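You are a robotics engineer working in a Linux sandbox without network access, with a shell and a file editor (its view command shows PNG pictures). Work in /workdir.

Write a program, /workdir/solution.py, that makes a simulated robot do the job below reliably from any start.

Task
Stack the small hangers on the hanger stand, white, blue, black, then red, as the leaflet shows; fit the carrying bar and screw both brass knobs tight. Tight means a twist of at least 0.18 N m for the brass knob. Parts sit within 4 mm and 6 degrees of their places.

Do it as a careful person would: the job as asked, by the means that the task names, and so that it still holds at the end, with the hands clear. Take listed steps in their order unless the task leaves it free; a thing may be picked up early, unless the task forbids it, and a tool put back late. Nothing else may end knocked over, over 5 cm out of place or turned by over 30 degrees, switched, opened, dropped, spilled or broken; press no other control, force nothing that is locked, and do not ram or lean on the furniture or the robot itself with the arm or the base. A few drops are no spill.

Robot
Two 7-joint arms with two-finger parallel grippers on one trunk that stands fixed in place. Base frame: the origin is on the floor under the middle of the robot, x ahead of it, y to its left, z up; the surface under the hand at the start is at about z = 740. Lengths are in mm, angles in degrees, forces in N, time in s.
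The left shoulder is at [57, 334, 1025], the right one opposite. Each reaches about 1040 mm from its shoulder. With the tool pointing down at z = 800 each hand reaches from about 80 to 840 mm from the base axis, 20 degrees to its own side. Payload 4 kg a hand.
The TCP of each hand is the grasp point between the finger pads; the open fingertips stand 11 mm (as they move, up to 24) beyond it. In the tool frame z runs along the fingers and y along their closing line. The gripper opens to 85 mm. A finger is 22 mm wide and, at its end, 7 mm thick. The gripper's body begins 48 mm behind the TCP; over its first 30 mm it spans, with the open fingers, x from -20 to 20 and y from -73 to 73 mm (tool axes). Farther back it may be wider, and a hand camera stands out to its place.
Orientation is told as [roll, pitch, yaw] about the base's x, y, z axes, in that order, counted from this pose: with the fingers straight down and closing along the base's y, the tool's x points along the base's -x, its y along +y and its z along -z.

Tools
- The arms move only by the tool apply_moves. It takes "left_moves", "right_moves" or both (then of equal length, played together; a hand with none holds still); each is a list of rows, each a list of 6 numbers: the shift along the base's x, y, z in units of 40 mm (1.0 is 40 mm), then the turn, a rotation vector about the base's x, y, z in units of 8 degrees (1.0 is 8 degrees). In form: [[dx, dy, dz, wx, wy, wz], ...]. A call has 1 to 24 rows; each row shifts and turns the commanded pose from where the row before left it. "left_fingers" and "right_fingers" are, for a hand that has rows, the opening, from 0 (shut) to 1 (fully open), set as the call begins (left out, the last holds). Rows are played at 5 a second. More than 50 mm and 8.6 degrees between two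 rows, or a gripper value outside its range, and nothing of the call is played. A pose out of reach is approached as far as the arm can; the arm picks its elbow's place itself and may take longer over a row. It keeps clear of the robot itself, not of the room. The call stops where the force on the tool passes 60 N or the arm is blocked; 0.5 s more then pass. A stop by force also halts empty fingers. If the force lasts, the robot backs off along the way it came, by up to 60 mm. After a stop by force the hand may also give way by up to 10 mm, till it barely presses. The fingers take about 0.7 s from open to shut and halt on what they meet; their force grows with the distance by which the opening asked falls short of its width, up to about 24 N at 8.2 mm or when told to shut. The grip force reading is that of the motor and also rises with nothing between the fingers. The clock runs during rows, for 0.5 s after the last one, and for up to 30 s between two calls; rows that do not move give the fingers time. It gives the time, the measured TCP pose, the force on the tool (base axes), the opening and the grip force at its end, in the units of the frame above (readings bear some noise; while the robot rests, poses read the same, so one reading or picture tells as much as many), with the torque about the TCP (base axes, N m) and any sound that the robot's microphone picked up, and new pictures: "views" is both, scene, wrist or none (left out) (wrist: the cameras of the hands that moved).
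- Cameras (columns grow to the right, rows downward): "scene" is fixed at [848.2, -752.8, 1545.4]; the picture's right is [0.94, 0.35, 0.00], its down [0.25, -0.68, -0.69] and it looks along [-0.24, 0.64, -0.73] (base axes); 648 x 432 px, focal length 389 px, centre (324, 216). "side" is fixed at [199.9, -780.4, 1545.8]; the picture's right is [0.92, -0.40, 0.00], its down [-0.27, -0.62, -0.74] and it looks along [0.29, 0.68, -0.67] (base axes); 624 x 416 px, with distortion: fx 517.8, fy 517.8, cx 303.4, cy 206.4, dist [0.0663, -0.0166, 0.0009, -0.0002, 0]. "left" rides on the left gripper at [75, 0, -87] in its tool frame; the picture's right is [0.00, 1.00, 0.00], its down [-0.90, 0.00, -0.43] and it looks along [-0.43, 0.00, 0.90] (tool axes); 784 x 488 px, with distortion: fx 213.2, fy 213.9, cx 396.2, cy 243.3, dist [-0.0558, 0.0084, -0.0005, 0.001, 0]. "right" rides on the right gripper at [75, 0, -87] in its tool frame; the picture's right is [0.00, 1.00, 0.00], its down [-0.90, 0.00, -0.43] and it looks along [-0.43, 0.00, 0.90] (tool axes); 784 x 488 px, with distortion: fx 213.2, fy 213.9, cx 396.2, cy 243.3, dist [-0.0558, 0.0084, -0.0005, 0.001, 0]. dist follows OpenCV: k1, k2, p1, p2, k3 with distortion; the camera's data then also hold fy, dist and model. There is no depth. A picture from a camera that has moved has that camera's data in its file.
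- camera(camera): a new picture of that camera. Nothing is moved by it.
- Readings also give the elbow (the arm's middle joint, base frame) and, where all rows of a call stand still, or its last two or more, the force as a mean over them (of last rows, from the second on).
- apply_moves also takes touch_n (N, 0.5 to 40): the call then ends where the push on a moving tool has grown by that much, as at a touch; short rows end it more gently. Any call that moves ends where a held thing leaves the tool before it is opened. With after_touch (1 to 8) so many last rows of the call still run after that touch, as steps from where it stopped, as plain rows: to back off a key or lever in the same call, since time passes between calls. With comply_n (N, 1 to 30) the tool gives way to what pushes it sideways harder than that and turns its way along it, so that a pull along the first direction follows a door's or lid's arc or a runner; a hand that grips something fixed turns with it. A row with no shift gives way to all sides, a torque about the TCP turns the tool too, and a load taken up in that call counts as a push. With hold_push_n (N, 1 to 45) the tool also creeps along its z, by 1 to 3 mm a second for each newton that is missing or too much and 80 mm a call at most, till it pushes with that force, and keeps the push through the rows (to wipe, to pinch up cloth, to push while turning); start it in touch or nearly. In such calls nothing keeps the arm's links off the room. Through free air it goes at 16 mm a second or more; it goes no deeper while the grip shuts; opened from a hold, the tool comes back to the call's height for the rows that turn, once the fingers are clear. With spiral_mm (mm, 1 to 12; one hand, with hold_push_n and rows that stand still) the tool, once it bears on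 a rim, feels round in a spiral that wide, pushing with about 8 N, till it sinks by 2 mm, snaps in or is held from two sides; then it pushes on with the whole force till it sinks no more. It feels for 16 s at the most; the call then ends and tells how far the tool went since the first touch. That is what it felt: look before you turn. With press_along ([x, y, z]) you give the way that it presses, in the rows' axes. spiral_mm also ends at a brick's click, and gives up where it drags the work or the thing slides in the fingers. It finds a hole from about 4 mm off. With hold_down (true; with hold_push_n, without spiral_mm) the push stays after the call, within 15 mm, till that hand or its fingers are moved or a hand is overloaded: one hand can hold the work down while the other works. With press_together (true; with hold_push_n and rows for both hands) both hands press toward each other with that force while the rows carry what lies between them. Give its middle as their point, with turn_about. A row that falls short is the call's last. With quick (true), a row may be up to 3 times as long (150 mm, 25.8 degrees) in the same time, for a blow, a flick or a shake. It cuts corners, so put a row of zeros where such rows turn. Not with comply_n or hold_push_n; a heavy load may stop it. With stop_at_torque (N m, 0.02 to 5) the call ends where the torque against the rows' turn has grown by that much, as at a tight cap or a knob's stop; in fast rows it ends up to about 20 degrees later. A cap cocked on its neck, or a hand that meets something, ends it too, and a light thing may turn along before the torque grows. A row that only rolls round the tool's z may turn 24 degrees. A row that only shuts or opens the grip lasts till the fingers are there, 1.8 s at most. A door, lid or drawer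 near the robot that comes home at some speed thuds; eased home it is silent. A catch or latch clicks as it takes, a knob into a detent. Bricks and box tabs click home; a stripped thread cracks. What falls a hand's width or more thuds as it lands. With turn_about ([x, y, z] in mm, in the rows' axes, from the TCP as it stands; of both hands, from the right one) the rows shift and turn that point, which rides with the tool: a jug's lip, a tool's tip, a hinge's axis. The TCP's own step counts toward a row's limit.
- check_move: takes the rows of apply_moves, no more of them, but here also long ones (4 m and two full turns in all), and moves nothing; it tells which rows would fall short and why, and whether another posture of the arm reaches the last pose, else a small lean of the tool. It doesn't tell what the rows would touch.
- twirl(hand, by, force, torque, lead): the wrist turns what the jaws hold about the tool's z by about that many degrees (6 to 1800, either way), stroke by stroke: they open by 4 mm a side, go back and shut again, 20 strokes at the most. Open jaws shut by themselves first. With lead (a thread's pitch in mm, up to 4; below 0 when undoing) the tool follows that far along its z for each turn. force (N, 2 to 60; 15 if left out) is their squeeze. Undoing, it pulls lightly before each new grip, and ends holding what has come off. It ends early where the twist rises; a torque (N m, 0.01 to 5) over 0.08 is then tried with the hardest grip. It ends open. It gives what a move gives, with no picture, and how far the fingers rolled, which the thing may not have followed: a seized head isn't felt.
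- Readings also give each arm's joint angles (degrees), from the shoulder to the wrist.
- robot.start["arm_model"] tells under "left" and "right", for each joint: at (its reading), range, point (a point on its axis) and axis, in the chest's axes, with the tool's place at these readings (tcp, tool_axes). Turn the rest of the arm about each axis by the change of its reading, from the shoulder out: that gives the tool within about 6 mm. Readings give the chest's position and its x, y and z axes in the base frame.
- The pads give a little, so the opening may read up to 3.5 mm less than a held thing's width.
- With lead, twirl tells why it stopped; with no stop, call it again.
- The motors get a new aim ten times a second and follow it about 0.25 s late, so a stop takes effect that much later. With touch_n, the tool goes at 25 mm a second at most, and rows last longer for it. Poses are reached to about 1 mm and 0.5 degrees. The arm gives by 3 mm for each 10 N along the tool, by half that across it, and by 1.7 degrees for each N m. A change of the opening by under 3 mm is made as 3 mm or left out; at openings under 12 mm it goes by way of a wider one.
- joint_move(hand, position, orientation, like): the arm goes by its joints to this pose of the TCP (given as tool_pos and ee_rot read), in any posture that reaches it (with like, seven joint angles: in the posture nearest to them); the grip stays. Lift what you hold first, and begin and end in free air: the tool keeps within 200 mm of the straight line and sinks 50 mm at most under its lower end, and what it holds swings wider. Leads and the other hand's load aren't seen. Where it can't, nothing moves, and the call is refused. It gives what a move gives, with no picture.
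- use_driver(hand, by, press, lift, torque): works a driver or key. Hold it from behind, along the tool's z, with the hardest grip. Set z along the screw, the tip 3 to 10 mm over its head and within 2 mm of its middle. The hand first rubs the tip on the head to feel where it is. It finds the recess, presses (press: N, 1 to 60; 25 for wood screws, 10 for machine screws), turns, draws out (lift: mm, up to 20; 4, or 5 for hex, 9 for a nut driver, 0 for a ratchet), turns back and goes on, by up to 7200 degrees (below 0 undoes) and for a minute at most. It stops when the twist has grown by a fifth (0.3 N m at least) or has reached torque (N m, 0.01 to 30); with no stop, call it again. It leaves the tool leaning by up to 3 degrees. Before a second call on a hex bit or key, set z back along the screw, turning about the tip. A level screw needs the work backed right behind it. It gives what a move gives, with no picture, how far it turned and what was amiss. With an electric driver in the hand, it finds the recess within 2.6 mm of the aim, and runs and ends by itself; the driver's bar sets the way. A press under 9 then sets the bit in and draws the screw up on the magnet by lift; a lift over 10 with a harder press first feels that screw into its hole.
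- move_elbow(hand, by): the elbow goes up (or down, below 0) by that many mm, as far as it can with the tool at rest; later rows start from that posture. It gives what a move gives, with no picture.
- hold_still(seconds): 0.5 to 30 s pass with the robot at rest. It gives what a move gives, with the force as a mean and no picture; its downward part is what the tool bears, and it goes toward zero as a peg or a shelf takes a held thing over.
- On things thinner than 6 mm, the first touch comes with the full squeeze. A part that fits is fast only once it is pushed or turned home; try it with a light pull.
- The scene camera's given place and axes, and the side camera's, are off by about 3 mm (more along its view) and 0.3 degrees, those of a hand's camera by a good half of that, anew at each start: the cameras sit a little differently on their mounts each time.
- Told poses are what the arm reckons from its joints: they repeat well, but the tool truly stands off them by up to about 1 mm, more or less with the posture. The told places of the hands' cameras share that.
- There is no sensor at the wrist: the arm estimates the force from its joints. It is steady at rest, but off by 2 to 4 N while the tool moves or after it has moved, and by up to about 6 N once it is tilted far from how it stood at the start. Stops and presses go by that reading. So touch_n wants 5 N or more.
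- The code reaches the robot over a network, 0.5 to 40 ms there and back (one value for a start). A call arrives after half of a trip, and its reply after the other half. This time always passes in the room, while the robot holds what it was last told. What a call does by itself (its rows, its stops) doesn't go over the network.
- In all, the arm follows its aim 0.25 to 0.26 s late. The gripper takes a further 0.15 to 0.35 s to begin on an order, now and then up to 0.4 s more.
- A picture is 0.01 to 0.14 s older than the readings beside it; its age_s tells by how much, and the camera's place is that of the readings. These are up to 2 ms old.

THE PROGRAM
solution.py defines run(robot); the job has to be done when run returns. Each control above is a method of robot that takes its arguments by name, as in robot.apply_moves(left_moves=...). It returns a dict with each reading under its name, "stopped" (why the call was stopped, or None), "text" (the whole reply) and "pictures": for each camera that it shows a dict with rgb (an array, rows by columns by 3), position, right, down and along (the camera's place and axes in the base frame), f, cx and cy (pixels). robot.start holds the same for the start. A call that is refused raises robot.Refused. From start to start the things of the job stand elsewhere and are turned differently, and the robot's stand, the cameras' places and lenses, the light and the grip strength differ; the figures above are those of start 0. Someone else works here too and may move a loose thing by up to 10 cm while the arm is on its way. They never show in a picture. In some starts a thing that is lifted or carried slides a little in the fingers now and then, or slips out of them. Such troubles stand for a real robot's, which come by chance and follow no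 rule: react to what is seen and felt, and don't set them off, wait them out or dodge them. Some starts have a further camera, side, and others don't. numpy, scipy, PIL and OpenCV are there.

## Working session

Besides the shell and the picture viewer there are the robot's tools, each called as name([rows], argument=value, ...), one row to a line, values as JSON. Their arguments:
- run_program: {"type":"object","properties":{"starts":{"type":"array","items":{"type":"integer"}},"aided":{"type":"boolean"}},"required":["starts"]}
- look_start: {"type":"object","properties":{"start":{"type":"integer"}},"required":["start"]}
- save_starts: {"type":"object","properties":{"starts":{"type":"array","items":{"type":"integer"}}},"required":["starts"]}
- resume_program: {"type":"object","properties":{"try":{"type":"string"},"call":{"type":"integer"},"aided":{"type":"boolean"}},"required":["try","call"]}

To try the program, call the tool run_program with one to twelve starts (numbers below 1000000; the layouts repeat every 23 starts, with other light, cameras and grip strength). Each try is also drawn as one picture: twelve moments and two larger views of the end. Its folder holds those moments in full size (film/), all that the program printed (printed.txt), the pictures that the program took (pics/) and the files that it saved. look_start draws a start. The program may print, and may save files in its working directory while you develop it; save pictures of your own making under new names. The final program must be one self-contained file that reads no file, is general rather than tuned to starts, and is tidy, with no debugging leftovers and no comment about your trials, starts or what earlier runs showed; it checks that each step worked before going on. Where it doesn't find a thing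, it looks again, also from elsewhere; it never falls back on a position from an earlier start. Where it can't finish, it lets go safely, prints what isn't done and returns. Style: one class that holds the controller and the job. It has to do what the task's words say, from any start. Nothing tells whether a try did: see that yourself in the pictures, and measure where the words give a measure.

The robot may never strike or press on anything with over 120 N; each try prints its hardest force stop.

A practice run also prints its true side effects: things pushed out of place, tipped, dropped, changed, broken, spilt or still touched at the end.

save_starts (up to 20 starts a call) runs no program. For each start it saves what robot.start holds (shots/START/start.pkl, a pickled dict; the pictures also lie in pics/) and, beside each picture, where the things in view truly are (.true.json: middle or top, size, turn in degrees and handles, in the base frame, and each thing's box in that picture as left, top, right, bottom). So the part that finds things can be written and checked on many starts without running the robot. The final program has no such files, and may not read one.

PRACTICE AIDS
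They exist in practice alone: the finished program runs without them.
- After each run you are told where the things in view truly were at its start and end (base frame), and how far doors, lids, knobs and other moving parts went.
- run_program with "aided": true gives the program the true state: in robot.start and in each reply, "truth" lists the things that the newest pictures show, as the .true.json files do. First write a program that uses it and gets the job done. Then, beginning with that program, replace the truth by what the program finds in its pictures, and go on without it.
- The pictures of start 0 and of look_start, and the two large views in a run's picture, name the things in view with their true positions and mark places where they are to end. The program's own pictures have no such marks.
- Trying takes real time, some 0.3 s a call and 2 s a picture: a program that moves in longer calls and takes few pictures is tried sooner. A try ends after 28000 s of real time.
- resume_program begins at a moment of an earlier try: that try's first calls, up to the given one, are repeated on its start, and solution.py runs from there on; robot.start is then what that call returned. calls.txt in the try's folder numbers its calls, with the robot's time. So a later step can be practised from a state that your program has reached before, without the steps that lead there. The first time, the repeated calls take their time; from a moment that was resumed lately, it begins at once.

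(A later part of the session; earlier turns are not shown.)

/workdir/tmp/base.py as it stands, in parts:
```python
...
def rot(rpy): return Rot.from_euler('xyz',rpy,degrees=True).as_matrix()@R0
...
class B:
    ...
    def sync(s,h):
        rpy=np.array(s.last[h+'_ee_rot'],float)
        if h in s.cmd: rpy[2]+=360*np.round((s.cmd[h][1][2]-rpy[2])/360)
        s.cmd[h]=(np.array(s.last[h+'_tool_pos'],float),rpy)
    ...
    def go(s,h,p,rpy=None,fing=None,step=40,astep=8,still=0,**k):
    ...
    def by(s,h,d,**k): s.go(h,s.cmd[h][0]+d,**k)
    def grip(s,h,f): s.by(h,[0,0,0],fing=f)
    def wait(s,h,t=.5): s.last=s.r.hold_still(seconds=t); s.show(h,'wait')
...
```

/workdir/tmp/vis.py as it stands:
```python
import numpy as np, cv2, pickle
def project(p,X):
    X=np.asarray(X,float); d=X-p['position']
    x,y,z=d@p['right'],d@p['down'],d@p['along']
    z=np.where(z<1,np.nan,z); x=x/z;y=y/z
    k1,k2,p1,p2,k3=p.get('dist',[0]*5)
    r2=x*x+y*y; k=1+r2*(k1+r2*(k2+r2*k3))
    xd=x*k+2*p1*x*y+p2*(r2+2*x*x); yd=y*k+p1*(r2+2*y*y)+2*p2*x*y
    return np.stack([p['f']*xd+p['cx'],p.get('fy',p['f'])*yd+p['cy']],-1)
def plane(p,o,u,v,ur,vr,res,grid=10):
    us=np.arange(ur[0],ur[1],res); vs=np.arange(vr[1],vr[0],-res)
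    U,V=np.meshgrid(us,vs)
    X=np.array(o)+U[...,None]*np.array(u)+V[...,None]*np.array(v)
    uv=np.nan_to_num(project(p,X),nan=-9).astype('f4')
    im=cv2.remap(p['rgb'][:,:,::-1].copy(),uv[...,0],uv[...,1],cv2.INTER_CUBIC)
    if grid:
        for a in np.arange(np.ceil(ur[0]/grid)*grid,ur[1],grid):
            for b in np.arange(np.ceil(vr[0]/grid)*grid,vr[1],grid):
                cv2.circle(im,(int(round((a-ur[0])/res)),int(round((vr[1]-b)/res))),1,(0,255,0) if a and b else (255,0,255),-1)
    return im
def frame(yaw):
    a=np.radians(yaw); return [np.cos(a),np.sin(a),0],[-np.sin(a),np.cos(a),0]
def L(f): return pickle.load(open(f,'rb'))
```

```bash
cd /workdir/runs/009*; cut -c1-250 printed.txt | sed 's/ q \[.*//' | head -30
```

```text
[429.8  95.  874. ] [  0.   0. 145.] right got [429.4, 95.3, 874.2] [0.0, 0.1, 145.0] F [0.0, -0.5, -0.1] T [0.12, -0.06, 0.04] gap 42.0 0.1
[429.8  95.  874. ] [  0.   0. 145.] right got [429.3, 95.2, 874.4] [0.0, 0.1, 145.0] F [-1.3, -1.3, 0.9] T [0.15, -0.22, 0.07] gap 27.5 24.1
wait right got [429.3, 95.1, 874.4] [0.0, 0.1, 145.0] F [-1.4, -1.5, 1.0] T [0.11, -0.21, 0.06] gap 27.5 24.2
[429.8  95.  874. ] [  0.   0. 144.] right got [429.3, 95.1, 874.3] [0.0, 0.1, 144.4] F [0.4, 0.4, -0.4] T [-0.05, -0.05, 0.29] gap 27.5 24.2
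[429.8  95.  874. ] [  0.   0. 143.] right got [429.3, 95.1, 874.4] [0.0, 0.1, 143.4] F [-0.2, -1.3, 1.8] T [0.19, -0.03, 0.29] gap 26.7 23.7
[429.8  95.  874. ] [  0.   0. 142.] right got [429.4, 95.1, 874.3] [0.0, 0.1, 142.2] F [0.8, -0.5, -0.3] T [0.25, -0.06, 0.24] gap 26.7 24.1
    [('stand', [555.0, 95.0, 800.0], -167.0), ('g bar', [549.0, 122.0, 841.0], -167.0), (' knob', [430.0, 95.0, 859.0], 32.0)]
[429.8  95.  874. ] [  0.   0. 141.] right got [429.4, 95.1, 874.3] [0.0, 0.1, 141.6] F [0.7, 0.5, -0.3] T [-0.07, 0.17, 0.23] gap 26.7 23.3
[429.8  95.  874. ] [  0.   0. 140.] right got [429.4, 95.1, 874.2] [0.0, 0.1, 140.4] F [-0.1, 0.0, 0.7] T [0.14, -0.14, 0.25] gap 26.7 23.8
[429.8  95.  874. ] [  0.   0. 139.] right got [429.4, 95.1, 874.2] [0.0, 0.1, 139.5] F [0.6, 0.0, 1.2] T [-0.05, 0.2, 0.28] gap 26.7 24.6
    [('stand', [555.0, 95.0, 800.0], -167.0), ('g bar', [549.0, 122.0, 841.0], -167.0), (' knob', [430.0, 95.0, 859.0], 31.0)]
[429.8  95.  874. ] [  0.   0. 138.] right got [429.3, 95.1, 874.1] [-0.1, 0.0, 138.3] F [0.1, 1.0, 0.7] T [0.04, -0.12, 0.2] gap 27.3 23.8
[429.8  95.  874. ] [  0.   0. 137.] right got [429.1, 95.3, 874.0] [-0.2, 0.0, 137.2] F [0.8, 1.1, 0.0] T [-0.15, 0.23, 0.18] gap 27.3 23.9
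[429.8  95.  874. ] [  0.   0. 136.] right got [429.1, 95.4, 874.0] [-0.2, 0.0, 136.6] F [0.7, 0.9, -0.1] T [0.06, -0.01, 0.15] gap 27.5 24.4
    [('stand', [555.0, 95.0, 800.0], -167.0), ('g bar', [549.0, 122.0, 841.0], -167.0), (' knob', [430.0, 95.0, 859.0], 30.0)]
[429.8  95.  874. ] [  0.   0. 135.] right got [429.2, 95.3, 873.9] [-0.2, -0.1, 135.4] F [-0.2, 3.2, 0.5] T [-0.08, 0.11, 0.17] gap 27.5 23.6
[429.8  95.  874. ] [  0.   0. 134.] right got [429.3, 95.1, 873.9] [-0.2, -0.1, 134.2] F [0.3, 1.1, 0.0] T [-0.06, 0.14, 0.2] gap 27.5 24.6
[429.8  95.  874. ] [  0.   0. 133.] right got [429.4, 95.0, 873.8] [-0.2, -0.1, 133.5] F [-0.5, 0.4, 0.9] T [-0.02, -0.06, 0.26] gap 27.5 23.7
    [('stand', [555.0, 95.0, 800.0], -167.0), ('g bar', [549.0, 122.0, 841.0], -167.0), (' knob', [430.0, 94.0, 859.0], 30.0)]
[429.8  95.  874. ] [  0.   0. 133.] right got [429.4, 95.0, 873.9] [-0.2, -0.1, 133.0] F [-0.3, 0.5, 0.7] T [-0.03, -0.02, 0.04] gap 42.3 0.2
wait right got [429.4, 95.0, 873.8] [-0.2, -0.1, 133.0] F [-0.4, 0.6, 0.7] T [-0.05, -0.01, 0.04] gap 42.3 0.1
    [('stand', [555.0, 95.0, 800.0], -167.0), ('g bar', [549.0, 122.0, 841.0], -167.0), (' knob', [430.0, 94.0, 859.0], 30.0)]
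[429.8  95.  874. ] [  0.   0. 145.] right got [429.4, 94.6, 874.3] [-0.2, -0.1, 144.8] F [0.6, -0.2, 0.5] T [0.14, 0.1, -0.01] gap 42.3 0.1
twirl 0.3 right got [429.1, 94.8, 874.1] [-0.1, -0.1, 139.9] F [-0.3, -0.3, -0.2] T [0.1, -0.06, -0.05] gap 41.2 0.1
     ['fingers rolled: 1.0', 'strokes: 2', 'stopped: the twist at the wrist rose to the torque asked for']
    [('stand', [555.0, 95.0, 800.0], -167.0), ('g bar', [548.0, 122.0, 841.0], -167.0), (' knob', [430.0, 94.0, 859.0], 30.0)]
[429.8  95.  874. ] [  0.   0. 145.] right got [429.8, 95.3, 873.8] [-0.1, -0.1, 144.8] F [0.2, 0.6, -0.1] T [-0.09, 0.01, -0.01] gap 41.2 0.0
twirl 0.4 right got [430.0, 94.2, 873.4] [0.0, 0.0, 84.8] F [0.1, 0.2, 0.2] T [0.01, -0.03, -0.06] gap 40.9 0.0
     ['fingers rolled: 60.0', 'strokes: 1']
    [('stand', [554.0, 95.0, 800.0], -167.0), ('g bar', [548.0, 122.0, 841.0], -167.0), (' knob', [429.0, 95.0, 859.0], 30.0)]
```

```bash
cd /workdir; cat tmp/base.py > solution.py; cat >> solution.py <<'E'
def run(robot):
    h='right'
    robot.start=robot.hold_still(seconds=.5)
    b=B(robot); b.show=lambda *a:None
    def st(tag):
        t=robot.camera(camera='side')['truth']
        l=b.last
        print(tag,l['right_ee_rot'],l['right_ft_torque'][2],l['right_finger_gap'],[(x['centre'],x['yaw']) for x in t if x['centre'][2]>790 and x['name'][-3:] in('and','nob')])
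    b.go(h,[430.3,95.3,876],[0,0,145],still=2)
    b.last=robot.twirl(hand=h,by=620,force=20,torque=.25,lead=1.25); print(b.last['stopped']); b.sync(h); st('tw')
    y=b.cmd[h][1][2]+100
    b.go(h,[430,95,874],[0,0,y],still=2)
    b.by(h,[0,0,0],fing=0); b.wait(h); st('shut')
    for i in range(34):
        b.go(h,b.cmd[h][0],b.cmd[h][1]-[0,0,3.],still=2); st(i)
    b.grip(h,.5); b.wait(h); st('open'); b.grip(h,0); b.wait(h); st('shut')
    for i in range(12):
        b.go(h,b.cmd[h][0],b.cmd[h][1]+[0,0,3.],still=2); st(-i)
E
```

```text
(no output)
```

resume_program(try="008_start0", call=54, aided=true)

```text
start 0: the program ran to its end; ended at 278 s after 106 calls; force stops 0; side effects: caddy knob1 is still touched; picture: runs/010_start0/film.png
truly, at the start (base frame, mm): hanger stand middle [556.0, 94.0, 800.0], turned -168.0 degrees; small hanger middle [435.0, -263.0, 745.0], turned -65.0 degrees; small hanger middle [751.0, 359.0, 745.0], turned -90.0 degrees; small hanger middle [522.0, 364.0, 745.0], turned -87.0 degrees; small hanger middle [696.0, -328.0, 745.0], turned -97.0 degrees; carrying bar middle [790.0, -24.0, 746.0], turned -90.0 degrees; brass knob middle [362.0, 210.0, 751.0], turned -121.0 degrees; brass knob middle [512.0, -52.0, 751.0], turned 39.0 degrees
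truly, at the end (base frame, mm): hanger stand middle [555.0, 94.0, 800.0], turned -167.0 degrees; small hanger middle [435.0, -263.0, 745.0], turned -65.0 degrees; small hanger middle [751.0, 359.0, 745.0], turned -90.0 degrees; small hanger middle [522.0, 364.0, 745.0], turned -87.0 degrees; small hanger middle [696.0, -328.0, 745.0], turned -97.0 degrees; carrying bar middle [549.0, 122.0, 841.0], turned -167.0 degrees; brass knob middle [362.0, 210.0, 751.0], turned -121.0 degrees; brass knob middle [430.0, 94.0, 860.0], turned 73.0 degrees
0], -167.0), ([430.0, 94.0, 860.0], 69.0)]
22 [-0.4, -0.1, 95.7] -0.08 27.5 [([555.0, 94.0, 800.0], -167.0), ([430.0, 94.0, 860.0], 66.0)]
23 [-0.4, -0.1, 92.9] -0.06 27.5 [([555.0, 94.0, 800.0], -167.0), ([430.0, 94.0, 860.0], 63.0)]
24 [-0.4, -0.1, 89.7] -0.03 27.5 [([555.0, 94.0, 800.0], -167.0), ([430.0, 94.0, 860.0], 60.0)]
25 [-0.4, -0.1, 86.9] 0.07 27.5 [([555.0, 94.0, 800.0], -167.0), ([430.0, 94.0, 860.0], 57.0)]
26 [-0.2, 0.1, 83.9] 0.05 27.5 [([555.0, 94.0, 800.0], -167.0), ([430.0, 94.0, 860.0], 54.0)]
27 [-0.2, 0.1, 80.7] -0.03 27.5 [([555.0, 94.0, 800.0], -167.0), ([430.0, 94.0, 859.0], 51.0)]
28 [-0.2, 0.1, 77.9] -0.04 27.5 [([555.0, 94.0, 800.0], -167.0), ([430.0, 94.0, 859.0], 48.0)]
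29 [-0.2, 0.0, 74.7] -0.06 27.5 [([555.0, 94.0, 800.0], -167.0), ([430.0, 94.0, 859.0], 45.0)]
30 [-0.2, 0.0, 71.7] -0.04 27.5 [([555.0, 94.0, 800.0], -167.0), ([430.0, 94.0, 859.0], 42.0)]
31 [-0.2, 0.0, 68.9] -0.08 27.3 [([555.0, 94.0, 800.0], -167.0), ([430.0, 94.0, 859.0], 40.0)]
32 [-0.1, 0.0, 66.1] 0.13 27.3 [([555.0, 94.0, 800.0], -167.0), ([430.0, 94.0, 859.0], 38.0)]
33 [-0.1, 0.0, 63.0] 0.26 27.3 [([555.0, 94.0, 800.0], -167.0), ([430.0, 94.0, 859.0], 37.0)]
open [-0.1, 0.0, 62.5] 0.05 43.2 [([555.0, 94.0, 800.0], -167.0), ([430.0, 94.0, 859.0], 37.0)]
shut [-0.1, 0.0, 62.5] 0.15 27.3 [([555.0, 94.0, 800.0], -167.0), ([430.0, 94.0, 859.0], 37.0)]
0 [-0.1, 0.0, 65.6] -0.03 27.3 [([555.0, 94.0, 800.0], -167.0), ([430.0, 94.0, 859.0], 40.0)]
-1 [0.0, 0.0, 68.6] 0.0 27.3 [([555.0, 94.0, 800.0], -167.0), ([430.0, 94.0, 859.0], 43.0)]
-2 [0.0, 0.0, 71.7] 0.03 27.3 [([555.0, 94.0, 800.0], -167.0), ([430.0, 94.0, 859.0], 46.0)]
-3 [0.0, 0.0, 74.7] -0.08 27.3 [([555.0, 94.0, 800.0], -167.0), ([430.0, 94.0, 859.0], 49.0)]
-4 [-0.1, 0.0, 77.7] -0.04 27.3 [([555.0, 94.0, 800.0], -167.0), ([430.0, 94.0, 859.0], 52.0)]
-5 [0.0, 0.0, 80.5] 0.04 27.3 [([555.0, 94.0, 800.0], -167.0), ([430.0, 94.0, 860.0], 55.0)]
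-6 [0.0, 0.0, 83.6] 0.07 27.3 [([555.0, 94.0, 800.0], -167.0), ([430.0, 94.0, 860.0], 58.0)]
-7 [0.0, 0.0, 86.8] -0.04 27.3 [([555.0, 94.0, 800.0], -167.0), ([430.0, 94.0, 860.0], 61.0)]
-8 [0.0, 0.0, 89.6] 0.03 27.3 [([555.0, 94.0, 800.0], -167.0), ([430.0, 94.0, 860.0], 64.0)]
-9 [0.0, 0.0, 92.7] -0.02 27.3 [([555.0, 94.0, 800.0], -167.0), ([430.0, 94.0, 860.0], 67.0)]
-10 [0.0, 0.0, 95.6] -0.11 27.3 [([555.0, 94.0, 800.0], -167.0), ([430.0, 94.0, 860.0], 70.0)]
-11 [0.0, 0.0, 98.5] -0.06 27.3 [([555.0, 94.0, 800.0], -167.0), ([430.0, 94.0, 860.0], 73.0)]
```

```bash
cd /workdir/runs/010*; cut -c1-250 printed.txt | head -42
```

```text
None
tw [0.6, 0.2, 64.8] 0.09 40.9 [([555.0, 94.0, 800.0], -167.0), ([430.0, 94.0, 860.0], 134.0)]
shut [0.0, -0.1, 164.7] -0.02 27.5 [([555.0, 94.0, 801.0], -167.0), ([430.0, 94.0, 860.0], 135.0)]
0 [0.0, -0.1, 161.7] 0.0 27.5 [([555.0, 94.0, 800.0], -167.0), ([430.0, 94.0, 860.0], 132.0)]
1 [0.0, -0.1, 158.9] -0.03 27.5 [([555.0, 94.0, 800.0], -167.0), ([430.0, 94.0, 860.0], 129.0)]
2 [-0.2, 0.2, 155.7] -0.01 27.5 [([555.0, 94.0, 800.0], -167.0), ([430.0, 94.0, 860.0], 126.0)]
3 [-0.2, 0.1, 152.9] -0.06 27.5 [([555.0, 94.0, 800.0], -167.0), ([430.0, 94.0, 860.0], 123.0)]
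4 [-0.2, 0.1, 150.0] 0.0 27.5 [([555.0, 94.0, 800.0], -167.0), ([430.0, 94.0, 860.0], 120.0)]
5 [-0.2, 0.1, 146.8] 0.06 27.5 [([555.0, 94.0, 800.0], -167.0), ([430.0, 94.0, 860.0], 117.0)]
6 [-0.2, 0.1, 143.8] 0.03 27.5 [([555.0, 94.0, 800.0], -167.0), ([430.0, 94.0, 860.0], 114.0)]
7 [-0.2, 0.0, 140.6] 0.02 27.5 [([555.0, 94.0, 800.0], -167.0), ([430.0, 94.0, 860.0], 111.0)]
8 [-0.2, 0.0, 137.8] -0.03 27.5 [([555.0, 94.0, 800.0], -167.0), ([430.0, 94.0, 860.0], 108.0)]
9 [-0.3, 0.0, 134.7] 0.03 27.5 [([555.0, 94.0, 800.0], -167.0), ([430.0, 94.0, 860.0], 105.0)]
10 [-0.3, 0.0, 131.8] 0.06 27.5 [([555.0, 94.0, 800.0], -167.0), ([430.0, 94.0, 860.0], 102.0)]
11 [-0.3, 0.0, 128.9] 0.05 27.5 [([555.0, 94.0, 800.0], -167.0), ([430.0, 94.0, 860.0], 99.0)]
12 [-0.3, 0.0, 125.7] -0.01 27.5 [([555.0, 94.0, 800.0], -167.0), ([430.0, 94.0, 860.0], 96.0)]
13 [-0.3, 0.0, 122.9] 0.0 27.5 [([555.0, 94.0, 800.0], -167.0), ([430.0, 94.0, 860.0], 93.0)]
14 [-0.3, 0.0, 119.7] 0.06 27.5 [([555.0, 94.0, 800.0], -167.0), ([430.0, 94.0, 860.0], 90.0)]
15 [-0.3, 0.0, 116.6] 0.03 27.5 [([555.0, 94.0, 800.0], -167.0), ([430.0, 94.0, 860.0], 87.0)]
16 [-0.3, 0.0, 113.8] 0.04 27.5 [([555.0, 94.0, 800.0], -167.0), ([430.0, 94.0, 860.0], 84.0)]
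17 [-0.3, 0.0, 110.6] 0.14 27.5 [([555.0, 94.0, 800.0], -167.0), ([430.0, 94.0, 860.0], 81.0)]
18 [-0.3, -0.1, 107.7] 0.1 27.5 [([555.0, 94.0, 800.0], -167.0), ([430.0, 94.0, 860.0], 78.0)]
19 [-0.3, -0.1, 104.7] 0.09 27.5 [([555.0, 94.0, 800.0], -167.0), ([430.0, 94.0, 860.0], 75.0)]
20 [-0.3, -0.1, 101.9] 0.05 27.5 [([555.0, 94.0, 800.0], -167.0), ([430.0, 94.0, 860.0], 72.0)]
21 [-0.3, -0.1, 98.9] -0.01 27.5 [([555.0, 94.0, 800.0], -167.0), ([430.0, 94.0, 860.0], 69.0)]
22 [-0.4, -0.1, 95.7] -0.08 27.5 [([555.0, 94.0, 800.0], -167.0), ([430.0, 94.0, 860.0], 66.0)]
23 [-0.4, -0.1, 92.9] -0.06 27.5 [([555.0, 94.0, 800.0], -167.0), ([430.0, 94.0, 860.0], 63.0)]
24 [-0.4, -0.1, 89.7] -0.03 27.5 [([555.0, 94.0, 800.0], -167.0), ([430.0, 94.0, 860.0], 60.0)]
25 [-0.4, -0.1, 86.9] 0.07 27.5 [([555.0, 94.0, 800.0], -167.0), ([430.0, 94.0, 860.0], 57.0)]
26 [-0.2, 0.1, 83.9] 0.05 27.5 [([555.0, 94.0, 800.0], -167.0), ([430.0, 94.0, 860.0], 54.0)]
27 [-0.2, 0.1, 80.7] -0.03 27.5 [([555.0, 94.0, 800.0], -167.0), ([430.0, 94.0, 859.0], 51.0)]
28 [-0.2, 0.1, 77.9] -0.04 27.5 [([555.0, 94.0, 800.0], -167.0), ([430.0, 94.0, 859.0], 48.0)]
29 [-0.2, 0.0, 74.7] -0.06 27.5 [([555.0, 94.0, 800.0], -167.0), ([430.0, 94.0, 859.0], 45.0)]
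30 [-0.2, 0.0, 71.7] -0.04 27.5 [([555.0, 94.0, 800.0], -167.0), ([430.0, 94.0, 859.0], 42.0)]
31 [-0.2, 0.0, 68.9] -0.08 27.3 [([555.0, 94.0, 800.0], -167.0), ([430.0, 94.0, 859.0], 40.0)]
32 [-0.1, 0.0, 66.1] 0.13 27.3 [([555.0, 94.0, 800.0], -167.0), ([430.0, 94.0, 859.0], 38.0)]
33 [-0.1, 0.0, 63.0] 0.26 27.3 [([555.0, 94.0, 800.0], -167.0), ([430.0, 94.0, 859.0], 37.0)]
open [-0.1, 0.0, 62.5] 0.05 43.2 [([555.0, 94.0, 800.0], -167.0), ([430.0, 94.0, 859.0], 37.0)]
shut [-0.1, 0.0, 62.5] 0.15 27.3 [([555.0, 94.0, 800.0], -167.0), ([430.0, 94.0, 859.0], 37.0)]
0 [-0.1, 0.0, 65.6] -0.03 27.3 [([555.0, 94.0, 800.0], -167.0), ([430.0, 94.0, 859.0], 40.0)]
-1 [0.0, 0.0, 68.6] 0.0 27.3 [([555.0, 94.0, 800.0], -167.0), ([430.0, 94.0, 859.0], 43.0)]
-2 [0.0, 0.0, 71.7] 0.03 27.3 [([555.0, 94.0, 800.0], -167.0), ([430.0, 94.0, 859.0], 46.0)]
```

```bash
cd /workdir; cat tmp/base.py > solution.py; cat >> solution.py <<'E'
def run(robot):
    h='right'
    robot.start=robot.hold_still(seconds=.5)
    b=B(robot); b.show=lambda *a:None
    def st(tag):
        t=robot.camera(camera='side')['truth']
        l=b.last
        print(tag,l['right_ee_rot'][2],l['right_ft_torque'][2],l['right_finger_gap'],[(x['centre'],x['yaw']) for x in t if x['centre'][2]>790 and x['name'][-3:] in('and','nob')])
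    b.go(h,[429.8,95,874],[0,0,145],still=2)
    b.by(h,[0,0,0],fing=0); b.wait(h); st('shut')
    for i in range(12):
        b.go(h,b.cmd[h][0],b.cmd[h][1]+[0,0,1.5],still=2); st(-i)
    b.go(h,b.cmd[h][0],b.cmd[h][1]-[0,0,8],still=2); st('back')
    for i in range(14):
        b.go(h,b.cmd[h][0],b.cmd[h][1]-[0,0,1.5],still=2); st(i)
    b.go(h,b.cmd[h][0],b.cmd[h][1]-[0,0,40],astep=2,still=2); st('slip')
    b.grip(h,.5); b.wait(h); st('open'); b.grip(h,0); b.wait(h); st('shut')
    for i in range(10):
        b.go(h,b.cmd[h][0],b.cmd[h][1]+[0,0,1.5],still=2); st(-i)
E
```

```text
(no output)
```

resume_program(try="008_start0", call=57, aided=true)

```text
start 0: the program ran to its end; ended at 290 s after 87 calls; force stops 0; side effects: caddy knob1 is still touched; picture: runs/011_start0/film.png
truly, at the start (base frame, mm): hanger stand middle [556.0, 94.0, 800.0], turned -168.0 degrees; small hanger middle [435.0, -263.0, 745.0], turned -65.0 degrees; small hanger middle [751.0, 359.0, 745.0], turned -90.0 degrees; small hanger middle [522.0, 364.0, 745.0], turned -87.0 degrees; small hanger middle [696.0, -328.0, 745.0], turned -97.0 degrees; carrying bar middle [790.0, -24.0, 746.0], turned -90.0 degrees; brass knob middle [362.0, 210.0, 751.0], turned -121.0 degrees; brass knob middle [512.0, -52.0, 751.0], turned 39.0 degrees
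truly, at the end (base frame, mm): hanger stand middle [554.0, 95.0, 800.0], turned -167.0 degrees; small hanger middle [435.0, -263.0, 745.0], turned -65.0 degrees; small hanger middle [751.0, 359.0, 745.0], turned -90.0 degrees; small hanger middle [522.0, 364.0, 745.0], turned -87.0 degrees; small hanger middle [696.0, -328.0, 745.0], turned -97.0 degrees; carrying bar middle [548.0, 122.0, 841.0], turned -167.0 degrees; brass knob middle [362.0, 210.0, 751.0], turned -121.0 degrees; brass knob middle [429.0, 95.0, 859.0], turned 39.0 degrees
0], -167.0), ([430.0, 94.0, 859.0], 46.0)]
-10 161.2 0.01 27.3 [([555.0, 95.0, 800.0], -167.0), ([430.0, 94.0, 859.0], 47.0)]
-11 163.0 -0.05 27.3 [([555.0, 95.0, 800.0], -167.0), ([430.0, 94.0, 859.0], 49.0)]
back 155.3 0.05 27.3 [([555.0, 95.0, 800.0], -167.0), ([430.0, 94.0, 859.0], 41.0)]
0 153.8 0.07 27.3 [([555.0, 95.0, 800.0], -167.0), ([430.0, 94.0, 859.0], 40.0)]
1 152.3 0.1 27.3 [([555.0, 95.0, 800.0], -167.0), ([430.0, 94.0, 859.0], 38.0)]
2 150.6 0.18 27.3 [([555.0, 95.0, 800.0], -167.0), ([430.0, 94.0, 859.0], 37.0)]
3 149.3 0.15 26.7 [([555.0, 95.0, 800.0], -167.0), ([430.0, 94.0, 859.0], 36.0)]
4 147.7 0.15 26.7 [([555.0, 95.0, 800.0], -167.0), ([430.0, 94.0, 859.0], 35.0)]
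5 146.5 0.2 26.7 [([555.0, 95.0, 800.0], -167.0), ([430.0, 94.0, 859.0], 35.0)]
6 145.0 0.22 26.7 [([555.0, 95.0, 800.0], -167.0), ([430.0, 94.0, 859.0], 34.0)]
7 143.3 0.13 26.7 [([555.0, 95.0, 800.0], -167.0), ([430.0, 94.0, 859.0], 33.0)]
8 141.8 0.25 26.7 [([555.0, 95.0, 800.0], -167.0), ([430.0, 94.0, 859.0], 33.0)]
9 140.3 0.22 27.3 [([555.0, 95.0, 800.0], -167.0), ([430.0, 94.0, 859.0], 32.0)]
10 138.7 0.19 27.3 [([555.0, 95.0, 800.0], -167.0), ([430.0, 94.0, 859.0], 32.0)]
11 137.5 0.21 27.5 [([555.0, 95.0, 800.0], -167.0), ([430.0, 94.0, 859.0], 32.0)]
12 135.9 0.24 27.5 [([555.0, 95.0, 800.0], -167.0), ([430.0, 94.0, 859.0], 32.0)]
13 134.3 0.23 27.5 [([555.0, 95.0, 800.0], -167.0), ([430.0, 94.0, 859.0], 32.0)]
slip 94.3 0.19 26.7 [([555.0, 95.0, 800.0], -167.0), ([429.0, 95.0, 859.0], 31.0)]
open 93.8 0.02 42.9 [([555.0, 95.0, 800.0], -167.0), ([429.0, 95.0, 859.0], 31.0)]
shut 93.9 0.25 26.7 [([555.0, 95.0, 800.0], -167.0), ([429.0, 95.0, 859.0], 31.0)]
0 95.3 -0.07 27.3 [([555.0, 95.0, 800.0], -167.0), ([429.0, 95.0, 859.0], 31.0)]
-1 96.7 -0.02 27.3 [([555.0, 95.0, 800.0], -167.0), ([429.0, 95.0, 859.0], 31.0)]
-2 97.9 -0.08 27.5 [([555.0, 95.0, 800.0], -167.0), ([429.0, 95.0, 859.0], 31.0)]
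-3 99.5 -0.26 27.5 [([555.0, 95.0, 800.0], -167.0), ([429.0, 95.0, 859.0], 32.0)]
-4 101.0 -0.18 26.7 [([555.0, 95.0, 800.0], -167.0), ([429.0, 95.0, 859.0], 32.0)]
-5 102.7 0.0 26.7 [([555.0, 95.0, 800.0], -167.0), ([429.0, 95.0, 859.0], 33.0)]
-6 104.0 -0.01 26.7 [([555.0, 95.0, 800.0], -167.0), ([429.0, 95.0, 859.0], 34.0)]
-7 105.7 -0.1 26.7 [([554.0, 95.0, 800.0], -167.0), ([429.0, 95.0, 859.0], 36.0)]
-8 107.3 -0.01 26.7 [([554.0, 95.0, 800.0], -167.0), ([429.0, 95.0, 859.0], 37.0)]
-9 108.9 0.01 26.7 [([554.0, 95.0, 800.0], -167.0), ([429.0, 95.0, 859.0], 39.0)]
```

```bash
cd /workdir/runs/011*; cut -c1-250 printed.txt | head -22
```

```text
shut 145.0 0.06 27.5 [([555.0, 95.0, 801.0], -167.0), ([430.0, 95.0, 859.0], 32.0)]
0 146.0 -0.23 27.3 [([555.0, 95.0, 800.0], -167.0), ([430.0, 95.0, 859.0], 32.0)]
-1 147.6 -0.14 27.3 [([555.0, 95.0, 800.0], -167.0), ([430.0, 94.0, 859.0], 34.0)]
-2 149.0 -0.16 27.3 [([555.0, 95.0, 800.0], -167.0), ([430.0, 94.0, 859.0], 35.0)]
-3 150.7 -0.13 27.3 [([555.0, 95.0, 800.0], -167.0), ([430.0, 94.0, 859.0], 37.0)]
-4 152.1 -0.15 27.3 [([555.0, 95.0, 800.0], -167.0), ([430.0, 94.0, 859.0], 38.0)]
-5 153.5 -0.03 27.3 [([555.0, 95.0, 801.0], -167.0), ([430.0, 94.0, 859.0], 39.0)]
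-6 155.4 -0.08 27.3 [([555.0, 95.0, 800.0], -167.0), ([430.0, 94.0, 859.0], 41.0)]
-7 156.9 -0.04 27.3 [([555.0, 95.0, 800.0], -167.0), ([430.0, 94.0, 859.0], 43.0)]
-8 158.5 -0.04 27.3 [([555.0, 95.0, 800.0], -167.0), ([430.0, 94.0, 859.0], 44.0)]
-9 159.9 -0.03 27.3 [([555.0, 95.0, 800.0], -167.0), ([430.0, 94.0, 859.0], 46.0)]
-10 161.2 0.01 27.3 [([555.0, 95.0, 800.0], -167.0), ([430.0, 94.0, 859.0], 47.0)]
-11 163.0 -0.05 27.3 [([555.0, 95.0, 800.0], -167.0), ([430.0, 94.0, 859.0], 49.0)]
back 155.3 0.05 27.3 [([555.0, 95.0, 800.0], -167.0), ([430.0, 94.0, 859.0], 41.0)]
0 153.8 0.07 27.3 [([555.0, 95.0, 800.0], -167.0), ([430.0, 94.0, 859.0], 40.0)]
1 152.3 0.1 27.3 [([555.0, 95.0, 800.0], -167.0), ([430.0, 94.0, 859.0], 38.0)]
2 150.6 0.18 27.3 [([555.0, 95.0, 800.0], -167.0), ([430.0, 94.0, 859.0], 37.0)]
3 149.3 0.15 26.7 [([555.0, 95.0, 800.0], -167.0), ([430.0, 94.0, 859.0], 36.0)]
4 147.7 0.15 26.7 [([555.0, 95.0, 800.0], -167.0), ([430.0, 94.0, 859.0], 35.0)]
5 146.5 0.2 26.7 [([555.0, 95.0, 800.0], -167.0), ([430.0, 94.0, 859.0], 35.0)]
6 145.0 0.22 26.7 [([555.0, 95.0, 800.0], -167.0), ([430.0, 94.0, 859.0], 34.0)]
7 143.3 0.13 26.7 [([555.0, 95.0, 800.0], -167.0), ([430.0, 94.0, 859.0], 33.0)]
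```

```bash
cd /workdir/tmp; cat > m2.py <<'E'
from vis import *
from scipy.spatial.transform import Rotation as Rot
R0=np.diag([-1.,1,-1])
ims=[];S=[]
for s in range(23):
    d=L(f'../shots/{s}/start.pkl')
    for h in('left','right'):
        p=d['pictures'][h]; R=Rot.from_euler('xyz',d[h+'_ee_rot'],degrees=True).as_matrix()@R0; t=np.array(d[h+'_tool_pos'])
        S.append(np.r_[R.T@(p['position']-t),R.T@p['along'],p['f'],p['fy'],p['cx'],p['cy'],p['dist'][:2],d[h+'_finger_gap']])
        if len(ims)<2:
            k=6
            im=cv2.resize(p['rgb'][260:400,270:530,::-1],None,fx=k,fy=k,interpolation=cv2.INTER_CUBIC)
            im=(255*(im/255.)**.6).astype('u1')
            for x in(-11,11):
                for y in(-42.65,42.65,-50,50):
                    for z in(11,-26.5):
                        u=(project(p,t+R@[x,y,z])-[270,260]+.5)*k
                        cv2.circle(im,tuple(int(a) for a in u),3,(0,255,0),-1)
            ims.append(im)
S=np.array(S); np.set_printoptions(suppress=True,precision=4); print(S.mean(0)); print(S.std(0))
cv2.imwrite('a.png',np.vstack(ims))
E
python3 m2.py
```

```text
[ 75.1263   0.0646 -87.5147  -0.4304   0.       0.9027 213.2    213.9
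 396.2    243.3     -0.0558   0.0084  85.1783]
[0.4397 0.422  0.2536 0.0009 0.0009 0.0004 0.     0.     0.     0.
 0.     0.     0.0883]
```

View /workdir/tmp/a.png

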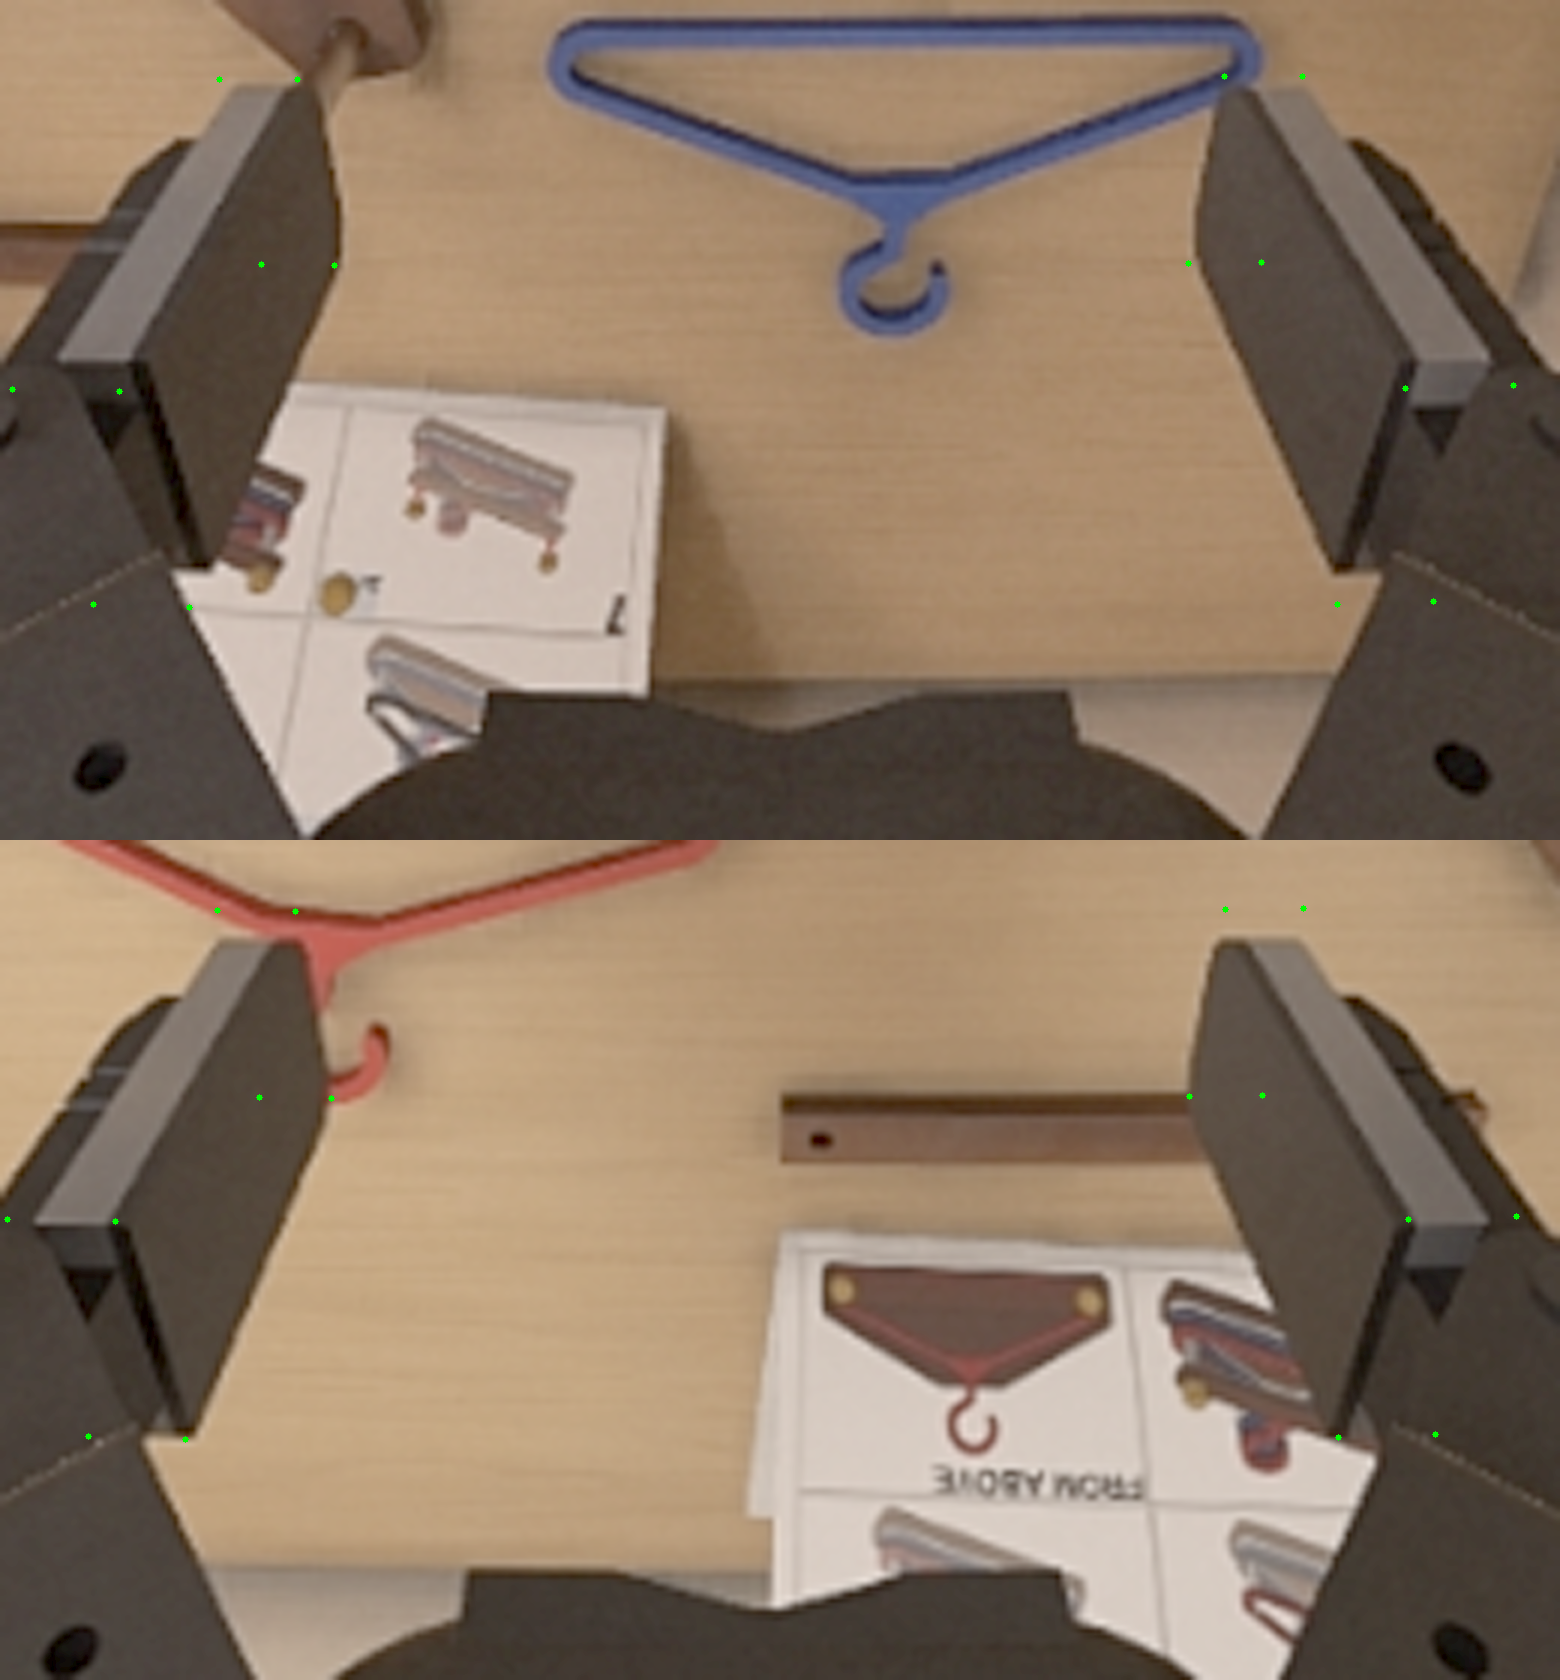

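```bash
cd /workdir/tmp; cat > m3.py <<'E'
from vis import *
import glob
from scipy.spatial.transform import Rotation as Rot
R0=np.diag([-1.,1,-1]); np.set_printoptions(suppress=True,precision=4)
for f in sorted(glob.glob('../runs/00[567]*/*.pkl')):
    p=L(f)
    if 'tool' not in p: continue
    t,e,g=p['tool'];R=Rot.from_euler('xyz',e,degrees=True).as_matrix()@R0
    print(f[8:],np.round(R.T@(p['position']-t),2),R.T@p['along'],p['age_s'])
E
python3 m3.py; cd ..; cat tmp/base.py > solution.py; cat >> solution.py <<'E'
def run(robot):
    b=B(robot); b.show=lambda *a:None
    def both(x,z,pitch,name):
        rows={}
        for h,sg in(('left',1),('right',-1)):
            p0,a0=b.cmd[h]; p=np.array([x,240*sg,z]); a1=np.array([0,pitch,10*sg]); n=8
            rows[h+'_moves']=[list((p-p0)/n/40)+list(Rot.from_matrix(rot(a0+(a1-a0)*(i+1)/n)@rot(a0+(a1-a0)*i/n).T).as_rotvec(degrees=True)/8) for i in range(n)]+[[0]*6]*2
            b.cmd[h]=(p,a1)
        r=robot.apply_moves(**rows,views='wrist')
        pickle.dump(r,open(name+'.pkl','wb'))
        print(r['left_joint angles'],r['right_joint angles'],r['stopped'])
    both(470,1040,0,'v1'); both(670,1010,-20,'v2')
    r=robot.apply_moves(left_moves=[[0]*6],right_moves=[[0]*6],left_fingers=0,right_fingers=0)
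    r=robot.hold_still(seconds=1); print('grip',r['left_grip_force'],r['right_grip_force'])
E
```

```text
005_start0/h0.pkl [ 75.08   0.12 -87.67] [-0.4289  0.0002  0.9034] 0.018
005_start0/h1.pkl [ 75.12   0.26 -87.27] [-0.4286  0.0001  0.9035] 0.035
005_start0/h2.pkl [ 75.17   0.39 -87.27] [-0.429  -0.0002  0.9034] 0.042
005_start0/h3.pkl [ 75.07  -0.1  -87.37] [-0.4292 -0.0007  0.9032] 0.037
005_start0/h4.pkl [ 75.33   0.08 -87.3 ] [-0.4302 -0.0013  0.9028] 0.045
005_start0/h5.pkl [ 75.28  -0.13 -87.4 ] [-0.4304 -0.0011  0.9026] 0.036
005_start0/h6.pkl [ 75.65  -0.46 -87.4 ] [-0.4304 -0.0008  0.9026] 0.033
005_start0/h7.pkl [ 74.9   -0.04 -87.47] [-0.4301 -0.001   0.9028] 0.031
005_start0/h8.pkl [ 75.13   0.19 -87.27] [-0.4313 -0.0017  0.9022] 0.038
006_start0/b10a.pkl [ 75.39   0.16 -87.39] [-0.4296 -0.0002  0.9031] 0.022
006_start0/b10b.pkl [ 74.89   0.29 -87.35] [-0.4289 -0.0007  0.9033] 0.047
006_start0/b15a.pkl [ 75.29   0.01 -87.42] [-0.4287 -0.0003  0.9034] 0.03
006_start0/b15b.pkl [ 75.15   0.12 -87.11] [-0.4292 -0.0003  0.9032] 0.032
006_start0/b20a.pkl [ 74.92   0.14 -87.37] [-0.4297  0.0001  0.903 ] 0.024
006_start0/b20b.pkl [ 74.94   0.31 -86.93] [-0.4302 -0.0004  0.9028] 0.016
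006_start0/b25a.pkl [ 75.04   0.33 -87.26] [-0.4301 -0.0009  0.9028] 0.042
006_start0/b25b.pkl [ 75.32   0.26 -86.47] [-0.4307 -0.0003  0.9025] 0.024
007_start0/d0.pkl [ 74.71  -0.02 -87.  ] [-0.4309 -0.0001  0.9024] 0.016
007_start0/d1.pkl [ 74.88   0.22 -87.11] [-0.4295  0.0001  0.9031] 0.038
007_start0/e0.pkl [ 75.34   0.04 -87.37] [-0.4293 -0.0006  0.9032] 0.023
007_start0/e1.pkl [ 75.42  -0.21 -87.48] [-0.4296 -0.0006  0.903 ] 0.017
007_start0/e2.pkl [ 75.3    0.04 -87.34] [-0.43   -0.0008  0.9028] 0.047
007_start0/k0.pkl [ 75.15   0.05 -87.17] [-0.4299 -0.0006  0.903 ] 0.034
007_start0/k1.pkl [ 75.15   0.33 -87.17] [-0.4293 -0.0002  0.9032] 0.043
007_start0/k2.pkl [ 75.15   0.15 -87.17] [-0.4293 -0.001   0.9033] 0.035
```

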